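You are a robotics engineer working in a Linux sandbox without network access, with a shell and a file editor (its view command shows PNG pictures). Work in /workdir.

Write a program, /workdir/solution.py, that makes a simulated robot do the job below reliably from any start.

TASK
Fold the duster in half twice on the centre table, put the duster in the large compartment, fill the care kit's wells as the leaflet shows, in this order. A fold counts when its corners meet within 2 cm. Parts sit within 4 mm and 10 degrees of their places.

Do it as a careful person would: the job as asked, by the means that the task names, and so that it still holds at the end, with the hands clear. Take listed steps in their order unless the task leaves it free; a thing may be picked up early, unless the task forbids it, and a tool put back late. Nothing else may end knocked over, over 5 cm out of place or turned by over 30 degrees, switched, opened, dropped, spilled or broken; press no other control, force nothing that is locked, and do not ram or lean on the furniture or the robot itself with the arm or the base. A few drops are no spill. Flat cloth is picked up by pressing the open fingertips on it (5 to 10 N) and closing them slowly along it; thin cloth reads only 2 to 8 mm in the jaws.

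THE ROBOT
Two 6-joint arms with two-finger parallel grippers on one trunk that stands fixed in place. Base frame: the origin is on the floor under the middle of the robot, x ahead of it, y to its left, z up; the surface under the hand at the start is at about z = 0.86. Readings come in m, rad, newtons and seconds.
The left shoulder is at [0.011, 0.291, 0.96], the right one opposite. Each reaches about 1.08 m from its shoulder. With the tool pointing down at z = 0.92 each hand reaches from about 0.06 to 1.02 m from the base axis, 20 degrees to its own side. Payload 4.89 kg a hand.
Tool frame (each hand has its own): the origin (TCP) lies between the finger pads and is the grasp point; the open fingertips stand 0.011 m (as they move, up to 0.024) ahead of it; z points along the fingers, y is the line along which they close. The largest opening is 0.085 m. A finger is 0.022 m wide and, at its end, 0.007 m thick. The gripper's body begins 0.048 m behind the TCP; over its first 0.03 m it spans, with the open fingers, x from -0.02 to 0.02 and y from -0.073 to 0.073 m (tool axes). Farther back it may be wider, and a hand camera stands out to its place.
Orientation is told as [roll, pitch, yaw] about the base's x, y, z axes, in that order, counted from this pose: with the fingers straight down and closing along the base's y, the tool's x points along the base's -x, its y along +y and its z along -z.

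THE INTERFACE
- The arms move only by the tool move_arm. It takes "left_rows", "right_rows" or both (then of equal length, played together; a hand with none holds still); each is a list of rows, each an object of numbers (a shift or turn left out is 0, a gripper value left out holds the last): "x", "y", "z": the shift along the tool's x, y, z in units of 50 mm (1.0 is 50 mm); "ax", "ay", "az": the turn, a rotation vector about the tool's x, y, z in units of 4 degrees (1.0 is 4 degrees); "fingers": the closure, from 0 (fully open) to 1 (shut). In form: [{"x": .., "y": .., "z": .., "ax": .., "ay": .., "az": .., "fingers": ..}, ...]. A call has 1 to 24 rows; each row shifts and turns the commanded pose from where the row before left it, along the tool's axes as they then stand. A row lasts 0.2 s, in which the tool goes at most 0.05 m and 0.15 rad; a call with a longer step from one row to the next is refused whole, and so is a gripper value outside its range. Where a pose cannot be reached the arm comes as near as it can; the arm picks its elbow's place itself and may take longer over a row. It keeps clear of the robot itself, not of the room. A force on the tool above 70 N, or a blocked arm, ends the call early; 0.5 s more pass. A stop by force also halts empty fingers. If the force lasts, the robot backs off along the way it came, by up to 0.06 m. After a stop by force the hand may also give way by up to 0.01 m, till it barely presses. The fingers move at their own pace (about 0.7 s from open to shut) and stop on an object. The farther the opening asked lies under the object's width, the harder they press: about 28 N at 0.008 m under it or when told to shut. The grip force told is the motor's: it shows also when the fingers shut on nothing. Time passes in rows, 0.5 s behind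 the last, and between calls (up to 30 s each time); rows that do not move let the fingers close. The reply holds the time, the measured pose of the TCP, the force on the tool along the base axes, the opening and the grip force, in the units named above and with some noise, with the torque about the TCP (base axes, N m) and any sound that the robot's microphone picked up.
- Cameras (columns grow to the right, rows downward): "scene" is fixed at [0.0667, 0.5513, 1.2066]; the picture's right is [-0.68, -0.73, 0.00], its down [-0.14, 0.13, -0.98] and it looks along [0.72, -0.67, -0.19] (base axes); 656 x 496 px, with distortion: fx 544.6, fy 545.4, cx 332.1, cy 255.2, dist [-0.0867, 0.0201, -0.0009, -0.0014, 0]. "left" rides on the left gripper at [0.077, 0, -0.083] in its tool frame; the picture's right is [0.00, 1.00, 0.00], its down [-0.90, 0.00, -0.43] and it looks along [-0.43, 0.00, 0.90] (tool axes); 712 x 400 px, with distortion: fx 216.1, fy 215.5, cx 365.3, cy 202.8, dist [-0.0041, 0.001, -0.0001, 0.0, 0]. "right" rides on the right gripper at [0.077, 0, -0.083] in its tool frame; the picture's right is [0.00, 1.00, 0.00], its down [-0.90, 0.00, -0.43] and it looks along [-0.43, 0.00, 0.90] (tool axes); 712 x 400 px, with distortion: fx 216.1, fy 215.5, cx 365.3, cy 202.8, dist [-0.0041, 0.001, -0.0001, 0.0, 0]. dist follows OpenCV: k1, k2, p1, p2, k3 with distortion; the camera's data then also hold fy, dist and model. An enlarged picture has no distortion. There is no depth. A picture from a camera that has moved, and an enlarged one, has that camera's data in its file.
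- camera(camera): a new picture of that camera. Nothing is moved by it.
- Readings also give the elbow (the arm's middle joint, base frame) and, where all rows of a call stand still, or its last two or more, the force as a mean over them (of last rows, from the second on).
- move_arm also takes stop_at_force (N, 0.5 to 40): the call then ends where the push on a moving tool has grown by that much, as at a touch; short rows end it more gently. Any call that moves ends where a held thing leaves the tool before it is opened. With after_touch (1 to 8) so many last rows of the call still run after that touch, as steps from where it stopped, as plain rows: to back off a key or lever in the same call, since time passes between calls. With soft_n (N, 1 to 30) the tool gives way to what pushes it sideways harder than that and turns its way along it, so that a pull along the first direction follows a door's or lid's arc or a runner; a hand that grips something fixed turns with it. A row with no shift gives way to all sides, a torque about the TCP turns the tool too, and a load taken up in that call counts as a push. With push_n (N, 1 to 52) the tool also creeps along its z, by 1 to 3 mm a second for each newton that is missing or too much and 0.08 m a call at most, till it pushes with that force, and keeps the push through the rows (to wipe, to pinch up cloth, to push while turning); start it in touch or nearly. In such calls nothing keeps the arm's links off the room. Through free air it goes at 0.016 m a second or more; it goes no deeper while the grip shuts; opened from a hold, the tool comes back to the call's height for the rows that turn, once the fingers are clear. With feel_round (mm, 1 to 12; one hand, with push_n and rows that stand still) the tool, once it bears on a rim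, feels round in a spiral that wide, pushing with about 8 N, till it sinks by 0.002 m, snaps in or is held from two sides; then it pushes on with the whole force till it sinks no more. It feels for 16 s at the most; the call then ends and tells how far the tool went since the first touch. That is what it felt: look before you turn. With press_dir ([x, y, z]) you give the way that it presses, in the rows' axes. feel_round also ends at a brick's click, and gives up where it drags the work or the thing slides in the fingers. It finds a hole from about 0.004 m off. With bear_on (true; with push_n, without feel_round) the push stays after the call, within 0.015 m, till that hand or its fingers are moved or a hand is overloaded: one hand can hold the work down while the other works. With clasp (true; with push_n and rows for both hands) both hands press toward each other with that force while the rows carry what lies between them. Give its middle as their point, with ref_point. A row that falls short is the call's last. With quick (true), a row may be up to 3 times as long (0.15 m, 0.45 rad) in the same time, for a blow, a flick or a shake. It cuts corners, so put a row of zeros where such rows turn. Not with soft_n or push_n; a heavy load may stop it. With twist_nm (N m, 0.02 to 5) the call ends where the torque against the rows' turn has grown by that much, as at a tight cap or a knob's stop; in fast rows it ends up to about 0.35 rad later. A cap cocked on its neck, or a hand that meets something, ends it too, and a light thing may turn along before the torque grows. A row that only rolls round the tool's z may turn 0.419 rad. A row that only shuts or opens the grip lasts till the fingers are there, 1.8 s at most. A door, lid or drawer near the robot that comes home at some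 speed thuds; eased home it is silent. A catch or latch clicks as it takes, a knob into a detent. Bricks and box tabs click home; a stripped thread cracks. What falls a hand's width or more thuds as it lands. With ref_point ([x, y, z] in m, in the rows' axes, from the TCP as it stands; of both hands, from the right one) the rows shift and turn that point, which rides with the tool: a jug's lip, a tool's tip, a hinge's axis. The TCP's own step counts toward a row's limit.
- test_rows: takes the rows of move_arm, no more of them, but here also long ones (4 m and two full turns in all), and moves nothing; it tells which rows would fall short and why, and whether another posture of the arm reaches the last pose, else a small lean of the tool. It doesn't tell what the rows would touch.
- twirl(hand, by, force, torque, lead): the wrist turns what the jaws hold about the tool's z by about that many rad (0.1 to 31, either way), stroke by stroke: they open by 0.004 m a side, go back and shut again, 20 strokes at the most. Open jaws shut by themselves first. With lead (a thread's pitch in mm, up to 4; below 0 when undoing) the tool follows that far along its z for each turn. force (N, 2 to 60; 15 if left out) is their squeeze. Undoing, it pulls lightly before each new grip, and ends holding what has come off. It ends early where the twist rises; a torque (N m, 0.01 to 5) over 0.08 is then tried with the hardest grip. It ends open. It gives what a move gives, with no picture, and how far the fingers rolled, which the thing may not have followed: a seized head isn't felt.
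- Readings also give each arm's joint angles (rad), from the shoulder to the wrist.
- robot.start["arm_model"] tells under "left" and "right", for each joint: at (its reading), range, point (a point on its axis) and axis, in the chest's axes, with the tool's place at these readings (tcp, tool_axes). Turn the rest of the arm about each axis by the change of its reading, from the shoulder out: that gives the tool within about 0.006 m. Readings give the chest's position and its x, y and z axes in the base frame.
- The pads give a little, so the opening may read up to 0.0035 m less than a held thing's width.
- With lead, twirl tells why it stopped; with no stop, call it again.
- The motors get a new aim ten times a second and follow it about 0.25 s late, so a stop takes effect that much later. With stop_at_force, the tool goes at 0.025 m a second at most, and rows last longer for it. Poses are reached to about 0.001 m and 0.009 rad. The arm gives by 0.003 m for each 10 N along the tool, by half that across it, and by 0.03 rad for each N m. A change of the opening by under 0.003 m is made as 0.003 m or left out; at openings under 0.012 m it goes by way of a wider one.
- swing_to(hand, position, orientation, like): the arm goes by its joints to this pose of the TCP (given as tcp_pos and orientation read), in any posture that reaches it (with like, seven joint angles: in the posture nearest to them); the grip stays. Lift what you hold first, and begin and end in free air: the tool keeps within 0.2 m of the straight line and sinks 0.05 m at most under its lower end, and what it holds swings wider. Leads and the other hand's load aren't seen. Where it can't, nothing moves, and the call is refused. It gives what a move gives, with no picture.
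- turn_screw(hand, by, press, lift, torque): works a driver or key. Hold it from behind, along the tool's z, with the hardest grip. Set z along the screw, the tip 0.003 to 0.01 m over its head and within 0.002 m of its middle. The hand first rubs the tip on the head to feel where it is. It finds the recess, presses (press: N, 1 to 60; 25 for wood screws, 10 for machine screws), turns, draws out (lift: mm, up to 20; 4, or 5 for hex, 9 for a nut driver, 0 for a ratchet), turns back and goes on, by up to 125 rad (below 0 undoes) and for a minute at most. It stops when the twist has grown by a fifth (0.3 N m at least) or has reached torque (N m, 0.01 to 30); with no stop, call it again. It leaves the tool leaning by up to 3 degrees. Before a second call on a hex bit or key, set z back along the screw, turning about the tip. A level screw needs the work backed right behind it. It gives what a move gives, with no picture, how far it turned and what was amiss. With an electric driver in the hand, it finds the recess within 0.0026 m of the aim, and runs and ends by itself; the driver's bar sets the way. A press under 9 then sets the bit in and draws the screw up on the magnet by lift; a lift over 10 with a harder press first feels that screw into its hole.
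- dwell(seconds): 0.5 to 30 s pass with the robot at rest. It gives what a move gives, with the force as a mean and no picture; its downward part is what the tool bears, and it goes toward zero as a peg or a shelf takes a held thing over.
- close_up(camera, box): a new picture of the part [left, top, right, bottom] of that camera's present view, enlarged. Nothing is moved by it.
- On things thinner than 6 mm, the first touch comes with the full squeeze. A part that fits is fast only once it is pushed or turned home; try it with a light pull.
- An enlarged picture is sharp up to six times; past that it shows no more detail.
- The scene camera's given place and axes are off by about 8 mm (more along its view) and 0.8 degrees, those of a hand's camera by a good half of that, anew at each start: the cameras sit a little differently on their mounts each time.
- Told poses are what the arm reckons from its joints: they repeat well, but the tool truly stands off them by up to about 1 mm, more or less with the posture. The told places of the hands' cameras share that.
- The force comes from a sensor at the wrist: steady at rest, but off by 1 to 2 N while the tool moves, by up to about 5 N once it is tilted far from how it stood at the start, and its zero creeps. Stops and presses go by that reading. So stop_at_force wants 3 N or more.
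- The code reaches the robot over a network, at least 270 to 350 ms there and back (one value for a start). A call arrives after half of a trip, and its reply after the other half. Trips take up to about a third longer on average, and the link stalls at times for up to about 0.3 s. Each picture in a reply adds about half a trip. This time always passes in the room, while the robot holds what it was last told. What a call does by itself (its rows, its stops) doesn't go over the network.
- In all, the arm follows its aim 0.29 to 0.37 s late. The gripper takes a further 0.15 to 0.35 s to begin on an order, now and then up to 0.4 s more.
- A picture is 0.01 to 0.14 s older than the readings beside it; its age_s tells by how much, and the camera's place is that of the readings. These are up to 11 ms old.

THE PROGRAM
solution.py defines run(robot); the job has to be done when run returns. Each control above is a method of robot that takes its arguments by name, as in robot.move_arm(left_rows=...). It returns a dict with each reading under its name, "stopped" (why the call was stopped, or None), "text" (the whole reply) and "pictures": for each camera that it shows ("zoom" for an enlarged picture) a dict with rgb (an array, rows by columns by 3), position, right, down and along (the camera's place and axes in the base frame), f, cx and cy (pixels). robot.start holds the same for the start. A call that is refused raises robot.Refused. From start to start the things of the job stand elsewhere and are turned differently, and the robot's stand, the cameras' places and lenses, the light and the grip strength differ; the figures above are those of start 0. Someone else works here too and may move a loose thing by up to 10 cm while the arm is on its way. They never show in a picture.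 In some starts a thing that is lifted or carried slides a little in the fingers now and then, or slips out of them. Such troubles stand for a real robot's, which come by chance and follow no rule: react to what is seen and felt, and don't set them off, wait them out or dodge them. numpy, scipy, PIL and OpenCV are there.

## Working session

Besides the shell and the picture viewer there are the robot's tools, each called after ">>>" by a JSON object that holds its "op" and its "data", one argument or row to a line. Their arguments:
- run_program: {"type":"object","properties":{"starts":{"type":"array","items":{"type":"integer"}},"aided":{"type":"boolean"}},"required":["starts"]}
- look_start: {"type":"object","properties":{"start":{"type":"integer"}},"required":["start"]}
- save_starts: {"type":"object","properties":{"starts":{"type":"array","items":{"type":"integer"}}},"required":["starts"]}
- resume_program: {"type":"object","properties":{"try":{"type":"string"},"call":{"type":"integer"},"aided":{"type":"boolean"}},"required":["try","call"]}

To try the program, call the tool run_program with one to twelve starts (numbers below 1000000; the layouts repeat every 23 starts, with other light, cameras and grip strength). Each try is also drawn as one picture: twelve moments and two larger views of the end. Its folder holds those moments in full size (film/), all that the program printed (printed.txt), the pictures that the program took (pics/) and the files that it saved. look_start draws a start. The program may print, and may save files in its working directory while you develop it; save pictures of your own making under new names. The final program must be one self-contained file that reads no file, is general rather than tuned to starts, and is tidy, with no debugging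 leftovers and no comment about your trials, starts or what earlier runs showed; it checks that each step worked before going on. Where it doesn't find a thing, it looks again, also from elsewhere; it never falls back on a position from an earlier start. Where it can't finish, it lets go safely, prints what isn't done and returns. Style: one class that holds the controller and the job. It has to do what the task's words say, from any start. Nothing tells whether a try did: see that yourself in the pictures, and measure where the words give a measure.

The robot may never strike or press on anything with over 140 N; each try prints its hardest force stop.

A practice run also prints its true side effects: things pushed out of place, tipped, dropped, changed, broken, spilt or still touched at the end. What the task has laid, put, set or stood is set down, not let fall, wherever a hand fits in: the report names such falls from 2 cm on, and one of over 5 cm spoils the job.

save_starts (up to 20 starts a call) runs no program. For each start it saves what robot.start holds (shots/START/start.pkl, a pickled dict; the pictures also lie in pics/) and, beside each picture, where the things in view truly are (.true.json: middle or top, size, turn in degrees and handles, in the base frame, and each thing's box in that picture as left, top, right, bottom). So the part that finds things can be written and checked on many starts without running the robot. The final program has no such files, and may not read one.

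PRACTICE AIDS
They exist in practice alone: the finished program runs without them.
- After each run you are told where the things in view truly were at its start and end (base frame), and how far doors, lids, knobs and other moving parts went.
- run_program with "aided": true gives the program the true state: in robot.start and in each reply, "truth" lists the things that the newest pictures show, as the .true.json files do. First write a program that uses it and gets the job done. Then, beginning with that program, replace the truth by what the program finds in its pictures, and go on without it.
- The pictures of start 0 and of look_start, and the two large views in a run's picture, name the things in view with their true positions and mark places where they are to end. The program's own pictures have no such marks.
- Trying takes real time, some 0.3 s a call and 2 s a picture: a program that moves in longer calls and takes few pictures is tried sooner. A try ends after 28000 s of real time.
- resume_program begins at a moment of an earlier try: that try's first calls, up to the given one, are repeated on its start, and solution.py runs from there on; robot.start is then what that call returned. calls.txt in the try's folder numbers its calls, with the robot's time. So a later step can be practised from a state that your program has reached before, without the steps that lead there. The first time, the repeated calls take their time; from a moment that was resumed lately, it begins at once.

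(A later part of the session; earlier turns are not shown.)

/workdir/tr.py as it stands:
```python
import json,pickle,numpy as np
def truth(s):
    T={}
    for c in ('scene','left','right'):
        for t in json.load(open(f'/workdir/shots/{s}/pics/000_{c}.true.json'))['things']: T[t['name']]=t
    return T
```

```bash
cd /workdir && cat src/40_parts.py; cat src/dbg.py; cat e10.py; cat rp.py; cat t8.py
```

```text
    # ---- handling the parts ----

    def grips(self, name):
        """Ways to hold a part, cheapest first: (cost, lean from its axis, its foot and its axis in the tool frame)."""
        radius, _, body, _ = PARTS[name]["shape"][0]
        tip, length = tip_ahead(2 * radius), self.length(name)
        heights = np.arange(0.0005, length, 0.001)
        options = []
        for lean, height, beyond in itertools.product(np.radians([0, 10, 20, 30, 38, 45, 52, 64, 75, 90, 105]),
                                                      np.arange(0.01, body - 0.005, 0.004), (0.0, 0.005, 0.01)):
            for side in (1, -1) if lean else (1,):
                axis = vec(side * np.sin(lean), 0, -np.cos(lean))
                foot = vec(0, 0, tip - beyond) - height * axis
                x, _, z = (foot + heights[:, None] * axis).T
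                held = heights[(np.abs(x) < 0.0105) & (z < tip) & (z > tip - 0.037) & (heights < body)]
                fouls = (np.abs(x) < 0.02 + radius) & (z - radius * np.sin(lean) < tip - np.where(heights < body, 0.04, 0.056))
                if len(held) >= 10 and not fouls.any() and (beyond == 0 or lean > 0.6):
                    cost = 0.06 * max(22 - len(held), 0) + 15 * abs(held.mean() - 0.45 * length)
                    options.append((cost + (2 * lean if lean < 0.6 else abs(lean - (0.8 if lean < 1 else 1.57))), lean, foot, axis))
        return sorted(options, key=lambda option: option[0])

    @staticmethod
    def holds(grip, foot, axis, spins):
        """Tool poses, one for each spin about its axis, that hold a part at the given pose in the given grip."""
        first = unit(np.cross(UP if abs(axis[2]) < 0.95 else vec(1, 0, 0), axis))
        closing = turn(np.outer(spins, axis)) @ first
        world = tool_axes(np.broadcast_to(axis, closing.shape), closing)
        axes = world @ tool_axes(grip[3], vec(0, 1, 0)).T
        return foot - axes @ grip[2], axes

    def take_as_held(self, name, part):
        """Notes how a part at a pose lies in the right hand, and points round it, and under it, to keep clear of things."""
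        point, axes = self.pose("right")
        foot, axis = (part["foot"] - point) @ axes * vec(1, 0, 1), unit(part["axis"] @ axes * vec(1, 0, 1))
        self.grip = 0.0, np.arccos(-axis[2]), foot, axis
        ring = turn(np.outer(np.arange(8) * np.pi / 4, axis)) @ vec(0, 1, 0)
        points = np.vstack([foot + height * axis + 1.08 * radius * ring for radius, low, high, _ in PARTS[name]["shape"]
                            for height in np.linspace(low, high, 3)])
        points = np.vstack([points, points[:8] - SAG * UP @ axes])
        self.load["right"] = np.column_stack([points, np.zeros(len(points))])

    def held_pose(self):
        point, axes = self.pose("right")
        return {"foot": point + axes @ self.grip[2], "axis": axes @ self.grip[3], "mark": 1.0}

    def best_hold(self, name, grip, foot, axis, spare, at_well=False):
        """The cost and the spin of the best way to stand at a part's pose, with the fingers so much wider than it."""
        spins = np.arange(36) * np.pi / 18 if abs(axis[2]) > 0.2 else vec(0, np.pi)
        points, axes = self.holds(grip, foot, axis, spins)
        good = axes[:, 2, 2] < -0.57
        for rise in (0.0, 0.045):
            good &= self.reachable("right", points + rise * UP, axes, STRETCH + 0.004 * (rise > 0))
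        if not good.any():
            return np.inf, 0.0
        spins, points, axes = spins[good], points[good], axes[good]
        opening = 2 * PARTS[name]["shape"][0][0] + spare
        floor = np.min([self.clearance("right", points, axes, size, list(self.parts), False) for size in (opening, opening - spare)], 0)
        around = np.min([self.clearance("right", points + rise * UP, axes, opening, [name, *self.fixtures], False)
                         for rise in (0.0, 0.02, 0.045)], 0)
        cost = (3 * np.clip(1 - around / 0.008, 0, 1) + 0.3 * np.clip(1 - floor / 0.003, 0, 1) + 2 * np.abs(axes[:, 2, 1])
                + (0.5 if at_well else 0.2) * (1 + axes[:, 0, 0]) + 0.1 * np.abs(self.skeleton("right", points, axes)["roll"]))
        cost[(around < 0.001) | (floor < 0.0005)] = np.inf
        return cost.min(), spins[np.argmin(cost)]

    def free_spots(self, name, origin, lying):
        """Level places away from the duster's side where a part can be put down, the nearest and roomiest first."""
        near, far, right, left = self.board
        radius = self.length(name) / 2 if lying else PARTS[name]["shape"][0][0]
        local = grid((near + 0.012, far - 0.1, right - 0.14, left - 0.12), 0.012, 0).reshape(-1, 3)
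        level = ~inside(local, self.board, radius + 0.02) | inside(local, self.board, -radius - 0.008) & (not lying)
        spots = placed(self.bench, local[level & (local[:, 0] > near + radius)])
        spots = spots[~inside(in_frame(self.case, spots), CASE_AREA, radius + 0.012)]
        spots[:, 2] = self.support(spots)
        room = np.minimum(self.distance(spots + 0.015 * UP, [name, *self.fixtures]) - radius, 0.05)
        cost = np.linalg.norm(spots - origin, axis=1) - 12 * room
        chosen = []
        for index in np.argsort(cost):
            if room[index] > 0.02 and all(np.linalg.norm(spots[index] - other) > 0.05 for other in chosen):
                chosen.append(spots[index])
        return chosen[:5]

    def plan_move(self, name, to_well):
        """How to take a part nearer to its well: straight in, else stood up, else laid with its top toward the robot."""
        radius = PARTS[name]["shape"][0][0]
        part = self.held_pose() if self.grip else self.parts[name]
        toward = -heading(self.bench[2])
        beds = [spot + radius * UP - toward * self.length(name) / 2 for spot in self.free_spots(name, part["foot"], True)]
        for at_well, least, most, feet, axis in ((True, 0.0, 0.6, [self.well(name)] if to_well else [], UP),
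                                                 (False, 0.0, 1.0, self.free_spots(name, part["foot"], False), UP),
                                                 (False, 0.6, 2.5, beds, toward)):
            best = {"cost": np.inf}
            for grip in [self.grip] if self.grip else self.grips(name):
                if feet and grip[0] < best["cost"] and least <= grip[1] < most:
                    taking, spin = (0.0, 0.0) if self.grip else self.best_hold(name, grip, part["foot"], part["axis"], TAKING_ROOM)
                    for rank, foot in enumerate(feet if grip[0] + taking < best["cost"] else ()):
                        putting, end_spin = self.best_hold(name, grip, foot, axis, LEAVING_ROOM, at_well)
                        cost = grip[0] + taking + putting + 0.2 * rank
                        if cost < best["cost"]:
                            best = {"cost": cost, "grip": grip, "spin": spin, "at_well": at_well,
                                    "foot": foot, "axis": axis, "end_spin": end_spin}
            if best["cost"] < np.inf:
                return best
        raise Trouble("no way to move the " + name)

    def hold_pose(self, grip, part, spin):
        points, axes = self.holds(grip, part["foot"], part["axis"], [spin])
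        return points[0], axes[0]

    def hover(self, pose, opening):
        """The lowest pose straight above the given one that is well clear of everything."""
        points = pose[0] + np.outer(np.arange(0.015, 0.16, 0.005), UP)
        axes = np.broadcast_to(pose[1], (len(points), 3, 3))
        free = self.clearance("right", points, axes, opening) > 0.013
        if self.load["right"] is None:
            free &= self.clearance("right", points, axes, 0.01) > 0.013
        return self.within_reach("right", points[min(len(free) - np.argmin(free[::-1]), len(free) - 1) if not free.all() else 0], pose[1])

    def seen_again(self, name, view):
        """A resting part's pose fitted anew in one view."""
        return self.fit_part(name, [view], self.parts[name]["foot"], self.parts[name]["axis"], freedom(self.parts[name]["axis"]))

    def all_in_place(self, view, target):
        """Whether the loose parts round the target are still where they were last seen, as far as a view shows."""
        for name, known in self.parts.items():
            if name not in self.seated | {target} and known["mark"] > 0 and np.linalg.norm(self.middle(name) - self.middle(target)) < 0.16:
                part = self.seen_again(name, view)
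                if part["visible"] > 0.7 and part["mark"] < 0.8 * LIKELY:
                    log("moved?", name, part["mark"], part["visible"], self.err(name, known))
                    return False
        return True

    def approach(self, name, to_well):
        """Brings the hand over a part, confirms by sight where it is, and returns the plan for moving it."""
        doubted = None
        for _ in range(4):
            if self.parts.get(name, {"mark": 0})["mark"] == 0:
                self.survey()
                if name in self.seated:
                    return None
                if self.parts.get(name, {"mark": 0})["mark"] == 0:
                    raise Trouble("the " + name + " was not found")
            plan, before = self.plan_move(name, to_well), self.parts[name]
            self.travel({"right": self.hover(self.hold_pose(plan["grip"], before, plan["spin"]), FULL_OPENING)}, FULL_OPENING)
            undisturbed = doubted is not None or self.all_in_place(self.picture("right"), name)
            part = self.seen_again(name, self.close_up("right", self.middle(name) + (self.length(name) / 2 + 0.015) * CORNERS))
            moved = np.linalg.norm(part["foot"] - before["foot"])
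            log("approach", name, plan["at_well"], plan["cost"], "lean", plan["grip"][1], undisturbed, part["mark"], moved, self.err(name, part))
            if undisturbed and part["mark"] > (LIKELY if moved < 0.004 else SURE):
                self.parts[name] = part
                if moved < 0.004:
                    return plan
            elif doubted is not None and np.linalg.norm(doubted - before["foot"]) < 0.005:
                return plan
            else:
                doubted, before["mark"] = before["foot"], 0.0
        raise Trouble("the " + name + " could not be seen clearly")

    def gripping(self, name):
        return abs(self.width("right") - 2 * PARTS[name]["shape"][0][0] + 0.001) < 0.0045

    def steer(self, offset, goal):
        """Shifts the right hand sideways till the readings put a point of the tool frame over the goal."""
        for _ in range(3):
            point, axes = self.pose("right")
            miss = at_height(goal - point - axes @ offset, 0)
            if np.linalg.norm(miss) < 0.0003:
                break
            self.shift(["right"], miss)

    def take(self, name, plan):
        point, axes = self.hold_pose(plan["grip"], self.parts[name], plan["spin"])
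        width = 2 * PARTS[name]["shape"][0][0]
        self.move([{"right": (self.hover((point, axes), width + TAKING_ROOM)[0], axes)}], opening=width + TAKING_ROOM)
        stop = self.move([{"right": (point, axes)}], 0.006, stop_at_force=6)
        if stop and np.linalg.norm(self.pose("right")[0] - point) > 0.004:
            raise Trouble("the fingers met something above the " + name)
        self.steer(plan["grip"][2], self.parts[name]["foot"])
        self.stay(["right"], 3, np.linspace(width + 0.006, width - 0.01, 3))
        self.call("dwell", seconds=0.5)
        if not self.gripping(name):
            raise Trouble("the " + name + " is not in the fingers: %.4f" % self.width("right"))
        self.take_as_held(name, self.parts.pop(name))

    def skimming(self, ways):
        """Row poses through waypoints, each as low as is clear of things, and how far the held part is over the ground."""
        points, axes = self.trace([{"right": pose} for pose in ways], CARRY_STEP, 0.09)["right"]
        points, axes = np.vstack([self.aim["right"][0], points]), np.concatenate([[self.aim["right"][1]], axes])
        points[:, 2] = 0
        centres, radii = self.balls("right", points, axes, self.width("right"))
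        rungs = np.arange(1.09, 0.875, -0.005)
        free = np.array([(self.distance(centres + rung * UP) - radii).min(-1) > 0.007 for rung in rungs])
        lowest = rungs[np.maximum(np.argmin(free, 0) - 1, 0)]
        rows = np.arange(len(points))
        points[:, 2] = np.max(lowest - 0.01 * np.maximum(np.abs(rows[:, None] - rows) - 1, 0), 1)
        bottom = points[:, 2] + (axes[:, 2] @ self.load["right"][:, :3].T).min(1)
        return points, axes, bottom - self.support(points)

    def carry(self, name, goal):
        """Takes the held part to a pose gently and low, and as far as can be over the case, whose walls would stop a roll."""
        middle = self.grip[2] + self.grip[3] * self.length(name) / 2
        near, far, right, left = widened(CASE_AREA, -0.045)

        def over_case(pose, aside):
            local = np.clip(in_frame(self.case, pose[0] + pose[1] @ middle) + vec(0, aside, 0), (near, right, 0), (far, left, 2))
            return placed(self.case, local) - pose[1] @ middle, pose[1]

        best = np.inf, None
        for ways in [[over_case(self.aim["right"], aside), over_case(goal, 0), goal] for aside in (0, -0.07, 0.07)] + [[goal]]:
            points, axes, fall = self.skimming(ways)
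            exposed = ~inside(in_frame(self.case, points + axes @ middle), CASE_AREA, -0.015)
            turning = np.linalg.norm(np.gradient(axes @ self.grip[3], axis=0), axis=1) > 0.02
            risk = np.sum((fall + 0.02) * (1 + exposed * (2 + 3 * turning)))
            if risk < best[0] and self.reachable("right", points, axes, STRETCH + 0.008).all():
                best = risk, (points, axes)
        if best[1] is None:
            return self.travel({"right": goal}, step=CARRY_STEP)
        stop = (self.move([{"right": (best[1][0][0], best[1][1][0])}], CARRY_STEP) or self.play({"right": best[1]})
                or self.move([{"right": goal}], CARRY_STEP))
        if stop:
            raise Trouble("the arm was stopped: " + stop)

    def track_case(self, view):
        """Measures the case anew from close by, so that the arm's own small errors drop out; tells whether it could."""
        case, fit = self.fit_case([view], self.case, reaches=(0.004, 0.002, 0.001), play=0.004)
        log("sight", fit, (placed(case, vec(0, -0.1, 0)) - placed(self.case, vec(0, -0.1, 0)))[:2] * 1000)
        if fit > 0.45:
            self.set_case(case)
        return fit > 0.45

    def lower(self, goal):
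        """Lowers the held part till it touches; returns how far above its goal its foot should then be."""
        down = self.held_pose()["foot"][2] - goal[2] + 0.008
        self.shift(["right"], -down * UP, step=0.004, stop_at_force=4)
        log("lower", (self.held_pose()["foot"] - goal) * 1000, vec(*self.state["right_contact_force"]))
        return self.held_pose()["foot"][2] - goal[2]

    def set_down(self, plan):
        """Brings the held part down on its goal, feeling for the well if it meets the rim; returns how far it stays short."""
< truncated lines 239-249 >
...oot"] - goal) * 1000)
            if self.held_pose()["foot"][2] < goal[2] + short - 0.0015:
                short = self.lower(goal)
        return short

    def put(self, name, plan):
        """Carries the held part to its goal. One that has slid in the fingers is stood on a free spot, to be taken anew."""
        sighted = True
        for _ in range(3):
            self.carry(name, self.hover(self.hold_pose(self.grip, plan, plan["end_spin"]), self.width("right")))
            if self.gripping(name) and plan["at_well"]:
                sighted = self.track_case(self.close_up("right", plan["foot"] + vec(-0.01, 0, 0.015) + vec(0.06, 0.08, 0) * CORNERS))
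                plan["foot"] = self.well(name)
                log("inhand", name, self.err(name, self.held_pose()))
            short = self.set_down(plan) if self.gripping(name) and (sighted or not plan["at_well"]) else np.inf
            if not self.gripping(name):
                break
            if short < (0.008 if plan["at_well"] else 0.04):
                self.let_go(name, {"foot": plan["foot"], "axis": plan["axis"], "mark": float(sighted)})
                return plan["at_well"]
            if short < np.inf:
                held = self.held_pose()
                self.take_as_held(name, {**held, "foot": at_height(held["foot"], min(held["foot"][2], PLATE))})
                self.shift(["right"], 0.02 * UP, step=0.01)
            log("REGRIP", name, short)
            plan = self.plan_move(name, False)
        raise Trouble("the " + name + " could not be put down")

    def let_go(self, name, part):
        opening = 2 * PARTS[name]["shape"][0][0] + LEAVING_ROOM
        self.stay(["right"], 4, np.minimum(opening, np.linspace(opening - 0.006, opening + 0.003, 4)))
        self.grip = self.load["right"] = None
        self.parts[name] = part
        point, axes = self.aim["right"]
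        self.move([{"right": (point + 0.015 * UP, axes)}, {"right": self.hover((point, axes), FULL_OPENING)}], 0.012)

    def check_seat(self, name):
        """Looks whether the part just let go stands in its well."""
        self.stay(["right"], 3, FULL_OPENING)
        view = self.close_up("right", self.middle(name) + vec(0.06, 0.08, 0.04) * CORNERS)
        self.seated.add(name)
        self.track_case(view)
        if not self.sits(name, [view]):
            self.survey()

    def recover(self, name):
        """After a trouble: puts down what is still held, draws the hand back and looks at everything anew."""
        self.fixtures.pop("unseen", None)
        if self.grip and self.gripping(name):
            self.shift(["right"], (TABLE - 0.02 - self.held_pose()["foot"][2]) * UP, step=0.005, stop_at_force=4)
        self.grip = self.load["right"] = None
        self.stay(["right"], 3, min(max(self.width("right"), 2 * PARTS[name]["shape"][0][0] + LEAVING_ROOM), FULL_OPENING))
        point, axes = self.aim["right"]
        self.move([{"right": self.within_reach("right", at_height(point, max(point[2], 1.02)), axes)}], 0.02)
        self.survey()

    def move_part(self, name, to_well):
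        """One move of a part toward its well; tells whether it went as planned."""
        try:
            plan = self.approach(name, to_well)
            if plan:
                self.take(name, plan)
                if self.put(name, plan):
                    self.check_seat(name)
            return True
        except Trouble as trouble:
            log("TROUBLE", trouble)
            self.recover(name)
            return False

    def fill_wells(self):
        """Seats the parts in the leaflet's order, and goes over them again as long as a last look finds one amiss."""
        patience = dict.fromkeys(PARTS, 10)
        for _ in range(3):
            for name in PARTS:
                while name not in self.seated and patience[name] > 0:
                    patience[name] -= 1 if self.move_part(name, True) else 3
            self.survey()
            if all(name in self.seated or patience[name] <= 0 for name in PARTS):
                break

import pickle, time, sys
_log = open('log.txt', 'w');_job=[];_dump=open('views.pkl','wb');LIMIT=[900]
def log(*a):
    _log.write('%4.0f '%(_job[0].state['time_s'] if _job else 0)+' '.join(str(np.round(x, 3 if np.abs(x).max()<1.5 else 1).tolist()) if isinstance(x, (np.ndarray, np.floating, float)) else str(x).replace('\n',' ')[:150] for x in a) + '\n'); _log.flush()
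def thing(s, name):
    for t in s.state.get('truth', []):
        if t['name'] == name: s.__dict__.setdefault('_seen', {})[name] = t
    return s.__dict__.get('_seen', {}).get(name)
TN=dict(zip(PARTS,['fret oil bottle','polish bottle','guitar slide','dusting brush','lube stick','bridge pin tube','wax pot','pick tin']))
def _err(s,name,part):
    t=[t for t in s.state.get('truth', []) if t['name']==TN[name]]
    if not t:return 'err ?'
    return 'err %s tilt %s/%.0f'%(np.round((part['foot']+part['axis']*s.length(name)/2-t[0]['centre'])*1000,1).tolist(),t[0]['tilt'],np.degrees(np.arccos(np.clip(part['axis'][2],-1,1))))
CareKitJob.err=_err
_init=CareKitJob.__init__
def _i(s,r):_init(s,r);_job.append(s)
CareKitJob.__init__=_i
_call=CareKitJob.call
def _c(s,control,**k):
    if s.state['time_s']-s.robot.start['time_s']>LIMIT[0]:raise RuntimeError('time limit')
    r=_call(s,control,**k)
    if 'out of reach' in r['text'] or (r['stopped'] and 'stop_at_force' not in k):
        log('STOP',r['stopped'],[l[:140] for l in r['text'].split('\n') if 'reach' in l][:1],[(round(float(a['stretch'][0]),3),round(float(a['roll'][0]),2)) for a in (s.skeleton(h,*(x[None] for x in s.pose(h))) for h in HANDS)])
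    return r
CareKitJob.call=_c
_view=CareKitJob.view_of;_n=[0]
def _v(s,hand,picture):
    v=_view(s,hand,picture);f=sys._getframe(2);by=[]
    while f and len(by)<3:by.append(f.f_code.co_name);f=f.f_back
    d={k:v[k] for k in('hand','told','focal','centre','dist','tool','opening')};d['png']=cv2.imencode('.png',np.ascontiguousarray(v['rgb']),[cv2.IMWRITE_PNG_COMPRESSION,1])[1]
    pickle.dump(dict(view=d,by=by,t=s.state['time_s'],truth=s.state.get('truth'),job={k:x for k,x in s.__dict__.items() if k not in('robot','state','_seen') and not callable(x)},state={k:x for k,x in s.state.items() if k not in('pictures','truth','text')}),_dump);_dump.flush()
    return v
CareKitJob.view_of=_v

def _note(s,tag):
    d=thing(s,'duster');o=vec(s.bench[0]+s.zone[0],s.bench[1]+s.zone[2],TABLE)
    f=lambda P:' '.join('(%d,%d,%d)'%tuple(np.round((vec(*p)-o)*1000)) for p in P)
    log(tag,d['lies_open'],f(d['own_corners']),'| tips',f(s.tips()),'w',vec(s.width('right'),s.width('left'))*1000+1e-3,'F',np.round([s.state[h+'_contact_force'] for h in HANDS]).astype(int).tolist() if tag in('pressed','taut','down') else '')
CareKitJob.note=_note
def _cerr(s,pts):
    C=np.array(thing(s,'duster')['own_corners'])[:,:2];D=np.linalg.norm(pts[:,None,:2]-C,axis=-1)
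    return ' '.join('c%d:%d'%(d.argmin(),d.min()*1000) for d in D)+' span %d'%(np.linalg.norm(pts[1]-pts[0])*1000)
CareKitJob.cloth_err=_cerr

def guarded(f):
    def run(robot):
        import traceback
        try:f(robot)
        except Exception:_log.write(traceback.format_exc()[-700:]);_log.flush()
    return run
_exp=open('exp.pkl','wb')
def setup(s):
    s.rest('left');s.find_case();s.rest('right');s.find_work_area()
    s.fixtures['unseen']=[UNSEEN];s.adjust_left_camera();del s.fixtures['unseen']
    for t in s.robot.start['truth']:thing(s,t['name']);s._seen.setdefault(t['name'],t)
    for n,m in TN.items():
        t=thing(s,m)
        if t and t['tilt']<5:s.parts[n]={'foot':vec(*t['centre'])-UP*s.length(n)/2,'axis':UP,'mark':1.0}
def cloth(s):return np.array(thing(s,'duster')['own_corners'])
def unstick(s):
    s.aim={h:s.pose(h) for h in HANDS};s.stay(HANDS,3,.04)
    s.move([{h:s.within_reach(h,at_height(p,max(p[2],1.05)),a) for h,(p,a) in s.aim.items()}],.03)
def flatten(s):
    for _ in range(12):
        try:
            d=s.see_duster();s.note('SEEN %.2f'%(d['area']/DUSTER**2))
            holds=s.edge_holds(d) if d['area']>.33*DUSTER**2 else []
            whole=[h for h in holds if h['whole'] and h['worth']>.27]
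            if whole and d['area']>.7*DUSTER**2:
                C=cloth(s);return [int(np.linalg.norm(C[:,:2]-p[:2],axis=1).argmin()) for p in whole[0]['points']]
            s.spread(sorted(holds+s.tip_holds(d),key=lambda h:-h['worth']))
        except Trouble as e:log('TROUBLE',e);unstick(s)
    raise RuntimeError('not flat')
def cycle(s,pair,v):
    global FOLD_PATH
    FOLD_PATH=(-0.08,0.3),(0.21,0.07),(0.18,0.082),(0.135,0.07),(0.103,0.04+v['h']/2),(0.09,v['h'])
    C=cloth(s);a,b=(at_height(C[i],TABLE+.002) for i in pair);line=unit(b-a);inward=np.cross(UP,line);inward*=np.sign(inward@(C.mean(0)-a))
    if np.linalg.norm(b-a)<.22 or (pair[0]-pair[1])%2==0:return None
    hold={'points':np.array([a+BESIDE*line,b-BESIDE*line])+v['within']*inward,'inward':inward}
    plan=s.best_course(hold,lambda p:s.folding_courses(hold,p),v['opening'])
    if plan is None:return None
    if np.linalg.norm(plan['points'][0]-hold['points'][0])>.01:pair=pair[::-1]
    R={'v':v,'pair':pair,'away':plan['away'],'inward':inward,'t':s.state['time_s']}
    def rec(k):R[k]=cloth(s),s.tips(),vec(s.width('right'),s.width('left'))
    s.hover_over(plan,.03);rec('before')
    held=s.pinch(plan);rec('lifted')
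    if not held.all():
        s.release();pickle.dump(R,_exp);_exp.flush();return pair
    path,away=plan['path'],plan['away'];R['line']=unit(path[0][1]-path[0][0])
    s.lead(plan,path[:1],.04);rec('hang');s.lead(plan,path[1:4],.025);rec('look')
    ways=[]
    for tips,share in zip(path[4:],(.6,1)):
        poses=s.both(tips,plan['facing'])[0];T=turn(share*v['lean']*np.cross(-UP,away))
        ways.append({h:(t-tip_ahead(0)*(T@poses[h][1])[:,2],T@poses[h][1]) for h,t in zip(HANDS,tips)})
    s.move(ways,.015);rec('down')
    o=np.array([.2,.4,.6,.8,1,1])*v['wide'];o[0]=max(o[0],.012);paths={}
    for h in HANDS:
        p,A=s.aim[h];y=A[:,1]*np.sign(A[:,1]@away)
        k=(1 if v['lean'] else -1) if v['wide']>.04 or v['lean'] else 0
        paths[h]=p+np.outer(np.append(0,o[:-1])/2*k,y),np.repeat([A],6,0)
    s.play(paths,o);rec('opened')
    s.move([{h:s.within_reach(h,p-.05*A[:,2]+.01*UP,A) for h,(p,A) in s.aim.items()}],.02);rec('left')
    s.close_up('left',path[-1][1]+vec(.06,.06,0)*CORNERS)
    if v['post']:
        e=path[-1]-v['h']*UP;s.stay(HANDS,2,0.)
        if v['post']=='pat':
            s.lead(plan,[e-.008*away+.04*UP,e-.008*away+.004*UP,e-.008*away+.04*UP],.012)
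        else:s.lead(plan,[e+.025*away+.04*UP,e+.025*away+.006*UP,e-.04*away+.006*UP,e-.04*away+.04*UP],.012)
        rec('post')
    pickle.dump(R,_exp);_exp.flush()
    return [i for i in range(4) if i not in pair]
@guarded
def run(robot):
    s=CareKitJob(robot);LIMIT[0]=800;setup(s)
    rng=np.random.default_rng(int(1e6*abs(s.case[0]+s.mount['left'][0]))%99991)
    while True:
        pair=flatten(s);fails=0
        while pair and fails<2:
            o,w=[(.02,.007),(.027,.009),(.038,.013),(.05,.02)][rng.integers(4)]
            v=dict(opening=o,within=w,h=rng.choice([.008,.018,.03]),lean=rng.choice([0,0,.45,.8]),wide=rng.choice([.03,.06]),post=[None,None,'pat','sweep'][rng.integers(4)])
            try:new=cycle(s,pair,v)
            except Trouble as e:log('TROUBLE',e);unstick(s);new=None
            fails=fails+1 if new and set(new)==set(pair) else 0;pair=new;s.note('CYCLE')
# replay of dumped views
import sys,time,pickle,glob
sys.path.insert(0,'/workdir')
def log(*a):pass
exec(''.join(open(f).read() for f in sorted(glob.glob('/workdir/src/[0-8]*.py'))))
from ds import mont
import fake
TN=dict(zip(PARTS,['fret oil bottle','polish bottle','guitar slide','dusting brush','lube stick','bridge pin tube','wax pot','pick tin']))
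CareKitJob.err=CareKitJob.note=CareKitJob.cloth_err=lambda *a:''
def recs(run):
    f=open('/workdir/runs/%s/views.pkl'%run,'rb')
    while True:
        try:yield pickle.load(f)
        except (EOFError,pickle.UnpicklingError):return
_F=fake.Fake(0)
def load(r):
    j=CareKitJob(_F);j.__dict__.update(pickle.loads(pickle.dumps(r['job'])));j.state=dict(r['state']);v=dict(r['view']);v['rgb']=cv2.imdecode(v.pop('png'),1)
    return j,j.developed(v)
def tr(r,name):
    return next((t for t in r['truth'] or [] if t['name']==TN.get(name,name)),None)
def draw(j,n,v,p,im,col=(255,0,255)):
    for c,pts,pix,nn,sh in j.outlines(n,v,p['foot'][None],p['axis'][None],16):
        for q,w in zip(pix[0],sh[0]):
            if w>0 and np.abs(q).max()<2000:cv2.circle(im,tuple(np.round(q).astype(int).tolist()),2,col,-1)
    return im
def text(im,s):cv2.putText(im,s,(4,20),0,0.7,(255,255,0),2);return im

def paint(j,d,truth=None,hold=None):
    c=d['cells'];im=np.clip(d['colours']*170,0,255).astype(np.uint8).copy();o=c[0,0];R=turn(j.bench[2]*UP)
    px=lambda p:tuple(np.round(((vec(*p)-o)@R)[1::-1]*1000).astype(int).tolist())
    for p in d['border'][::3]:cv2.circle(im,px(p),0,(0,0,255),-1)
    for k in d['corners']:
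        cv2.circle(im,px(k['point']),4,(0,0,0),1);cv2.putText(im,'%d'%(k['mark']*100),np.add(px(k['point']),(5,-5)).tolist(),0,0.55,(0,0,0),2)
    for i,p in enumerate(truth or []):cv2.drawMarker(im,px(p),(0,160,0),0,12,2)
    if hold is not None:cv2.line(im,px(hold['points'][0]),px(hold['points'][1]),(255,0,255) if hold['inward'] is None else (0,120,255),2)
    return im
# cloth planner test on true layouts with the kinematic stand-in
from t6 import *
import solution
def square(j,m,a,b,ang=0):
    e=heading(ang);f=np.cross(UP,e);C=[m+sx*a/2*e+sy*b/2*f for sx,sy in((-1,-1),(1,-1),(1,1),(-1,1))]
    border=np.vstack([np.linspace(C[i],C[(i+1)%4],int(np.linalg.norm(C[i]-C[(i+1)%4])*1000),endpoint=False) for i in range(4)])
    cs=corners_of(border)
    for c in cs:c['mark']=c['square']
    return {'border':border,'corners':cs,'area':a*b,'middle':m}
solution.log=lambda *a:print('  ',*[np.round(x,2) if isinstance(x,(float,np.ndarray)) else x for x in a]) if a[0] in('FOLD','STOW','SPREAD') else 0
CareKitJob.note=CareKitJob.cloth_err=lambda *a:''
for s in map(int,sys.argv[1:]):
    j=world(s);print(s,j.case);t0=time.time();j.zone=(-.229,.204,.222,.69);j.fixtures['dispenser']=[box_on(j.bench,(-.03,.5,.685,1.2),TABLE,TABLE+.21)]
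    j.parts={n:p for n,p in j.parts.items() if p['foot'][1]-j.case[1]<.157}
    j.corner_near=lambda h,p,sd:{'point':p}
    try:
        d=square(j,placed(j.bench,vec(0,.4,TABLE)),.29,.29);j.spread(j.edge_holds(d));j.rest(*HANDS)
        w=j.fold(j.edge_holds(d)[:8],1);m=j.tips().mean(0)+.05*w;m[2]=TABLE;j.rest(*HANDS)
        d=square(j,m,.145,.29,np.arctan2(w[1],w[0]));al=j.rectangle(d)[1]
        w=j.fold([j.side_hold(d,k*al,.016) for k in(-1,1)],2);m=j.tips().mean(0)+.05*w;m[2]=TABLE;j.rest(*HANDS)
        d=square(j,m,.145,.145,np.arctan2(w[1],w[0]));j.stow(d,w);j.rest(*HANDS)
    except Trouble as e:print('  TROUBLE',e)
    print('  %.1fs'%(time.time()-t0),j.robot.n)
```

```bash
cd /workdir && grep -B3 -A1 -h "STOP" runs/016_start*/log.txt | cut -c1-260 | head -40; cat ed.py; sed -n 1,60p t6.py; cat fake.py | head -70
```

```text
 109 SPREAD edge False 0.26 0.0 (1, -1) c0:28 c1:16 span 248
 119 pressed 0.58 (331,55,6) (111,241,9) (278,459,17) (185,288,4) | tips (314,76,1) (127,241,0) w [38.8, 38.1] F [[-1, 0, 8], [-1, 0, 7]]
 127 shut 0.57 (328,56,1) (123,246,16) (283,457,8) (184,281,2) | tips (314,76,3) (127,240,1) w [5.6, 5.6] F 
 129 STOP stopped in row 3 (right hand): the held thing left the tool; the commanded pose is now the measured one [] [(0.8, 1.03), (0.585, -2.64)]
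 129 lifted 0.59 (323,42,1) (121,246,45) (282,457,8) (181,280,3) | tips (314,76,28) (126,241,28) w [0.0, 1.5] F 
--
 310 pressed 0.97 (62,68,16) (84,359,6) (372,333,13) (347,67,1) | tips (78,84,0) (97,342,0) w [38.4, 38.4] F [[0, -2, 8], [0, 0, 8]]
 320 shut 0.91 (77,70,13) (100,356,10) (359,335,14) (332,60,1) | tips (78,84,2) (97,342,2) w [2.0, 8.3] F 
 322 lifted 0.89 (76,70,40) (98,358,38) (353,339,15) (331,60,3) | tips (76,84,28) (96,342,29) w [2.0, 6.0] F 
 323 STOP stopped in row 4 (left hand): the held thing left the tool; the commanded pose is now the measured one [] [(0.615, 2.06), (0.542, -1.64)]
 341 CYCLE 0.47 (122,34,18) (69,210,5) (264,296,10) (222,12,7) | tips (134,46,40) (136,306,41) w [0.001, 0.001] F 
--
 604 CYCLE 0.36 (124,114,1) (143,291,4) (117,312,11) (125,33,17) | tips (133,45,40) (137,295,41) w [0.001, 0.001] F 
 611 SEEN 0.38 0.36 (124,114,1) (143,291,4) (117,312,11) (125,33,17) | tips (-92,-261,284) (191,270,367) w [85.2, 85.2] F 
 611 SPREAD edge False 0.104 0.081 (-1, -1) c3:2 c1:48 span 210
 617 STOP stopped in row 4 (right hand): the held thing left the tool; the commanded pose is now the measured one [] [(0.651, -1.2), (0.581, -1.79)]
 619 pressed 0.36 (124,114,1) (144,293,4) (122,312,14) (126,33,17) | tips (129,40,27) (128,245,1) w [37.6, 38.8] F [[0, 3, 6], [1, -1, 2]]
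--
 730 pressed 0.72 (229,123,13) (362,174,12) (92,253,4) (72,-13,11) | tips (104,237,0) (344,176,0) w [38.1, 38.8] F [[-2, 0, 8], [0, 0, 8]]
 735 shut 0.69 (232,135,13) (357,176,16) (93,240,2) (72,-15,11) | tips (105,237,2) (344,176,1) w [2.4, 2.4] F 
 736 lifted 0.68 (231,137,13) (357,176,42) (93,239,28) (72,-15,11) | tips (104,236,28) (344,177,27) w [2.4, 2.4] F 
 738 STOP None ['left hand out of reach, approached as far as the arm can: row 3 (row 3: the arm would meet the other arm; short by 0.007 m and 0.017 rad)'] [(0.704, 0.48), (0.754, -0.29)]
 738 TROUBLE the arms were stopped: out of reach
--
 190 SEEN 0.94 0.9 (319,348,4) (328,55,4) (82,42,1) (75,336,1) | tips (-144,-259,287) (174,304,360) w [85.1, 85.1] F 
 200 pressed 0.9 (319,348,4) (328,55,4) (82,42,1) (75,336,1) | tips (90,59,1) (84,319,2) w [20.1, 20.1] F [[0, -1, 9], [0, 1, 8]]
 208 shut 0.9 (314,350,3) (326,57,4) (79,42,0) (73,334,1) | tips (89,58,1) (84,319,2) w [1.7, 1.7] F 
 209 STOP stopped in row 3 (left hand): the held thing left the tool; the commanded pose is now the measured one [] [(0.645, 1.91), (0.567, -1.69)]
 209 lifted 0.9 (314,350,3) (326,57,4) (79,42,1) (70,335,1) | tips (89,58,26) (83,319,27) w [0.001, 0.001] F 
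--
 214 CYCLE 0.9 (314,350,3) (326,57,4) (79,42,1) (70,335,1) | tips (89,58,95) (83,319,97) w [30.0, 30.0] F 
 221 pressed 0.9 (314,350,3) (326,57,4) (79,42,1) (70,335,1) | tips (89,58,0) (80,319,1) w [27.1, 27.1] F [[1, -2, 8], [1, 0, 9]]
 225 shut 0.88 (304,352,4) (319,59,4) (80,42,0) (80,328,1) | tips (88,58,1) (80,319,2) w [0.0, 1.7] F 
 226 STOP stopped in row 3 (right hand): the held thing left the tool; the commanded pose is now the measured one [] [(0.644, 1.9), (0.566, -1.71)]
 226 lifted 0.87 (306,353,3) (316,60,4) (69,48,1) (79,329,27) | tips (87,59,26) (80,319,28) w [0.0, 1.7] F 
--
 335 CYCLE 0.49 (102,336,1) (89,42,1) (155,35,2) (145,310,9) | tips (150,47,87) (151,295,85) w [60.1, 60.1] F 
 342 pressed 0.49 (102,336,0) (87,42,1) (155,35,2) (145,310,9) | tips (98,58,2) (108,319,2) w [20.1, 20.1] F [[2, -1, 8], [-1, 0, 7]]
 359 shut 0.47 (110,335,0) (96,42,1) (158,35,2) (145,310,9) | tips (97,58,2) (108,319,2) w [0.001, 0.701] F 
 361 STOP stopped in row 3 (left hand): the held thing left the tool; the commanded pose is now the measured one [] [(0.651, 1.97), (0.591, -1.62)]
def sub(f,a,b,n=1):
    f='/workdir/src/'+f+'.py';s=open(f).read();assert a in s,(f,a[:70]);open(f,'w').write(s.replace(a,b,n))
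def method(f,name,new):
    """replace a whole method"""
    import re
    f='/workdir/src/'+f+'.py';s=open(f).read();m=re.search(r'(    @staticmethod\n)?    def '+name+r'\(.*?(?=\n    (def |@static|# ----)|\Z)',s,re.S);assert m,name
    open(f,'w').write(s[:m.start()]+new.strip('\n')+'\n'+s[m.end():] if new.strip() else s[:m.start()]+s[m.end()+1:])
# planner test on true layouts with the kinematic stand-in
import sys,time,os
os.chdir('tmp');sys.path.insert(0,'..')
from solution import *
import fake
from tr import truth
def tpose(t,c,n):
    m=vec(*t['centre']);h=CareKitJob.length(n)
    if t['tilt']<5:a=UP
    else:
        a=heading(np.radians(t['yaw']+90))
        rel=m-c;out=vec(0,1,0) if rel[1]>.17 else vec(0,-1,0) if (rel[1]<-.3 and abs(a[1])>.7) else vec(-1,0,0)
        if t['tilt']<60:a=np.cos(np.radians(t['tilt']))*UP+np.sin(np.radians(t['tilt']))*out
        else:a=a*np.sign(a@out)
    return {'foot':m-a*h/2,'axis':a,'mark':1}
_sk=CareKitJob.skimming;_pl=CareKitJob.play;F={};last=[0]
def sk(s,w):
    r=_sk(s,w);F[id(r[0])]=(r,len(w));return r
def pl(s,p,*a,**k):
    if id(p.get('right',[0])[0]) in F:r,n=F[id(p['right'][0])];last[0]='(%d,%dr,%.0f)'%(n,len(r[2]),r[2].max()*1000)
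    return _pl(s,p,*a,**k)
CareKitJob.skimming=sk;CareKitJob.play=pl
def world(s):
    T=truth(s);c=vec(*T['large compartment']['top']);j=CareKitJob(fake.Fake(s));j.set_case(vec(c[0],c[1]-.059,0));j.bench=j.case;j.board=(-.182,.114,-.222,.222)
    j.fixtures['board']=[box_on(j.bench,j.board,TABLE,BOARD)]
    j.parts={n:tpose(T[TN[n]],c,n) for n in PARTS if TN[n] in T};j.rest('left');return j
if __name__=='__main__':
  for s in (map(int,sys.argv[1:]) if len(sys.argv)>1 else range(23)):
    j=world(s);o=[];t0=time.time()
    for n in PARTS:
        if n not in j.parts:o.append(n[:4]+'?');continue
        for k in range(4):
            try:
                p=j.plan_move(n,True);a=j.hold_pose(p['grip'],j.parts[n],p['spin']);j.travel({'right':j.hover(a,.085)},.085);j.move([{'right':a}],opening=2*PARTS[n]['shape'][0][0])
                j.take_as_held(n,j.parts.pop(n));b=j.hold_pose(j.grip,p,p['end_spin']);j.carry(n,j.hover(b,j.width('right')));j.move([{'right':b}]);j.let_go(n,{'foot':p['foot'],'axis':p['axis'],'mark':1})
            except Trouble as e:o.append(n[:4]+' !!'+str(e));j.load['right']=j.grip=None;break
            o.append('%s%s%.0f%s'%(n[:3] if k==0 else '>','' if p['at_well'] else '*',np.degrees(p['grip'][1]),last[0]));last[0]='T'
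            if p['at_well']:break
    print(s,'%.0fs'%(time.time()-t0),' '.join(o))
# kinematic stand-in for the robot: catches coding errors before a real try
import pickle,numpy as np,json
from scipy.spatial.transform import Rotation as Rot
from tr import truth
D=np.diag([-1.,1,-1])
class Fake:
    class Refused(Exception):pass
    def __init__(s,k):
        s.start=pickle.load(open(f'/workdir/shots/{k}/start.pkl','rb'));s.start['truth']=list(truth(k).values());s.st={a:b for a,b in s.start.items() if a!='pictures'};s.n=0
    def move_arm(s,**kw):
        for h in('left','right'):
            rows=kw.get(h+'_rows',[]);assert len(rows)<=24;s.n+=len(rows)
            p=np.array(s.st[h+'_tcp_pos']);R=Rot.from_euler('xyz',s.st[h+'_orientation']).as_matrix()@D
            for r in rows:
                d=np.array([r[k] for k in'xyz'])*0.05;a=np.radians([4*r['a'+k] for k in'xyz']);q=3 if kw.get('quick') else 1
                assert np.linalg.norm(d)<=0.05*q and np.linalg.norm(a)<=0.15*q,(d,a)
                p=p+R@d;R=R@Rot.from_rotvec(a).as_matrix()
                if 'fingers' in r:s.st[h+'_grip_width']=max(0.002,0.085*(1-r['fingers']))
            s.st[h+'_tcp_pos']=p.tolist();s.st[h+'_orientation']=Rot.from_matrix(R@D).as_euler('xyz').tolist()
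        return dict(s.st,text='',stopped=None)
    def dwell(s,**k):return dict(s.st)
    def camera(s,camera):return {'pictures':{camera:s.start['pictures'][camera]},'text':'','stopped':None}
    def close_up(s,camera,box):return {'pictures':{'zoom':s.start['pictures'][camera]},'text':'','stopped':None}
```

```bash
cd /workdir && grep -B2 -H "meet the other" runs/016_start*/log.txt | cut -c1-290
```

```text
runs/016_start10/log.txt- 735 shut 0.69 (232,135,13) (357,176,16) (93,240,2) (72,-15,11) | tips (105,237,2) (344,176,1) w [2.4, 2.4] F 
runs/016_start10/log.txt- 736 lifted 0.68 (231,137,13) (357,176,42) (93,239,28) (72,-15,11) | tips (104,236,28) (344,177,27) w [2.4, 2.4] F 
runs/016_start10/log.txt: 738 STOP None ['left hand out of reach, approached as far as the arm can: row 3 (row 3: the arm would meet the other arm; short by 0.007 m and 0.017 rad)'] [(0.704, 0.48), (0.754, -0.29)]
--
runs/016_start3/log.txt- 531 shut 0.32 (170,251,1) (333,113,11) (289,53,1) (249,268,14) | tips (150,224,3) (311,191,5) w [3.2, 1.9] F 
runs/016_start3/log.txt- 532 lifted 0.32 (168,240,5) (332,111,10) (289,53,1) (245,267,15) | tips (150,223,27) (310,192,30) w [3.2, 1.9] F 
runs/016_start3/log.txt: 534 STOP None ['left hand out of reach, approached as far as the arm can: row 2 (row 2: the arm would meet the other arm; short by 0.029 m and 0.105 rad)'] [(0.777, 0.6), (0.749, -0.05)]
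--
runs/016_start40/log.txt- 653 shut 0.71 (49,13,27) (91,214,14) (356,216,1) (276,70,1) | tips (110,220,2) (346,215,1) w [6.5, 2.4] F 
runs/016_start40/log.txt- 655 lifted 0.7 (49,14,28) (89,218,37) (356,216,27) (276,71,1) | tips (110,220,27) (345,215,27) w [2.4, 2.4] F 
runs/016_start40/log.txt: 657 STOP None ['left hand out of reach, approached as far as the arm can: row 4 (row 4: the arm would meet the other arm; short by 0.025 m and 0.07 rad)'] [(0.768, 0.25), (0.72, -0.39)]
```

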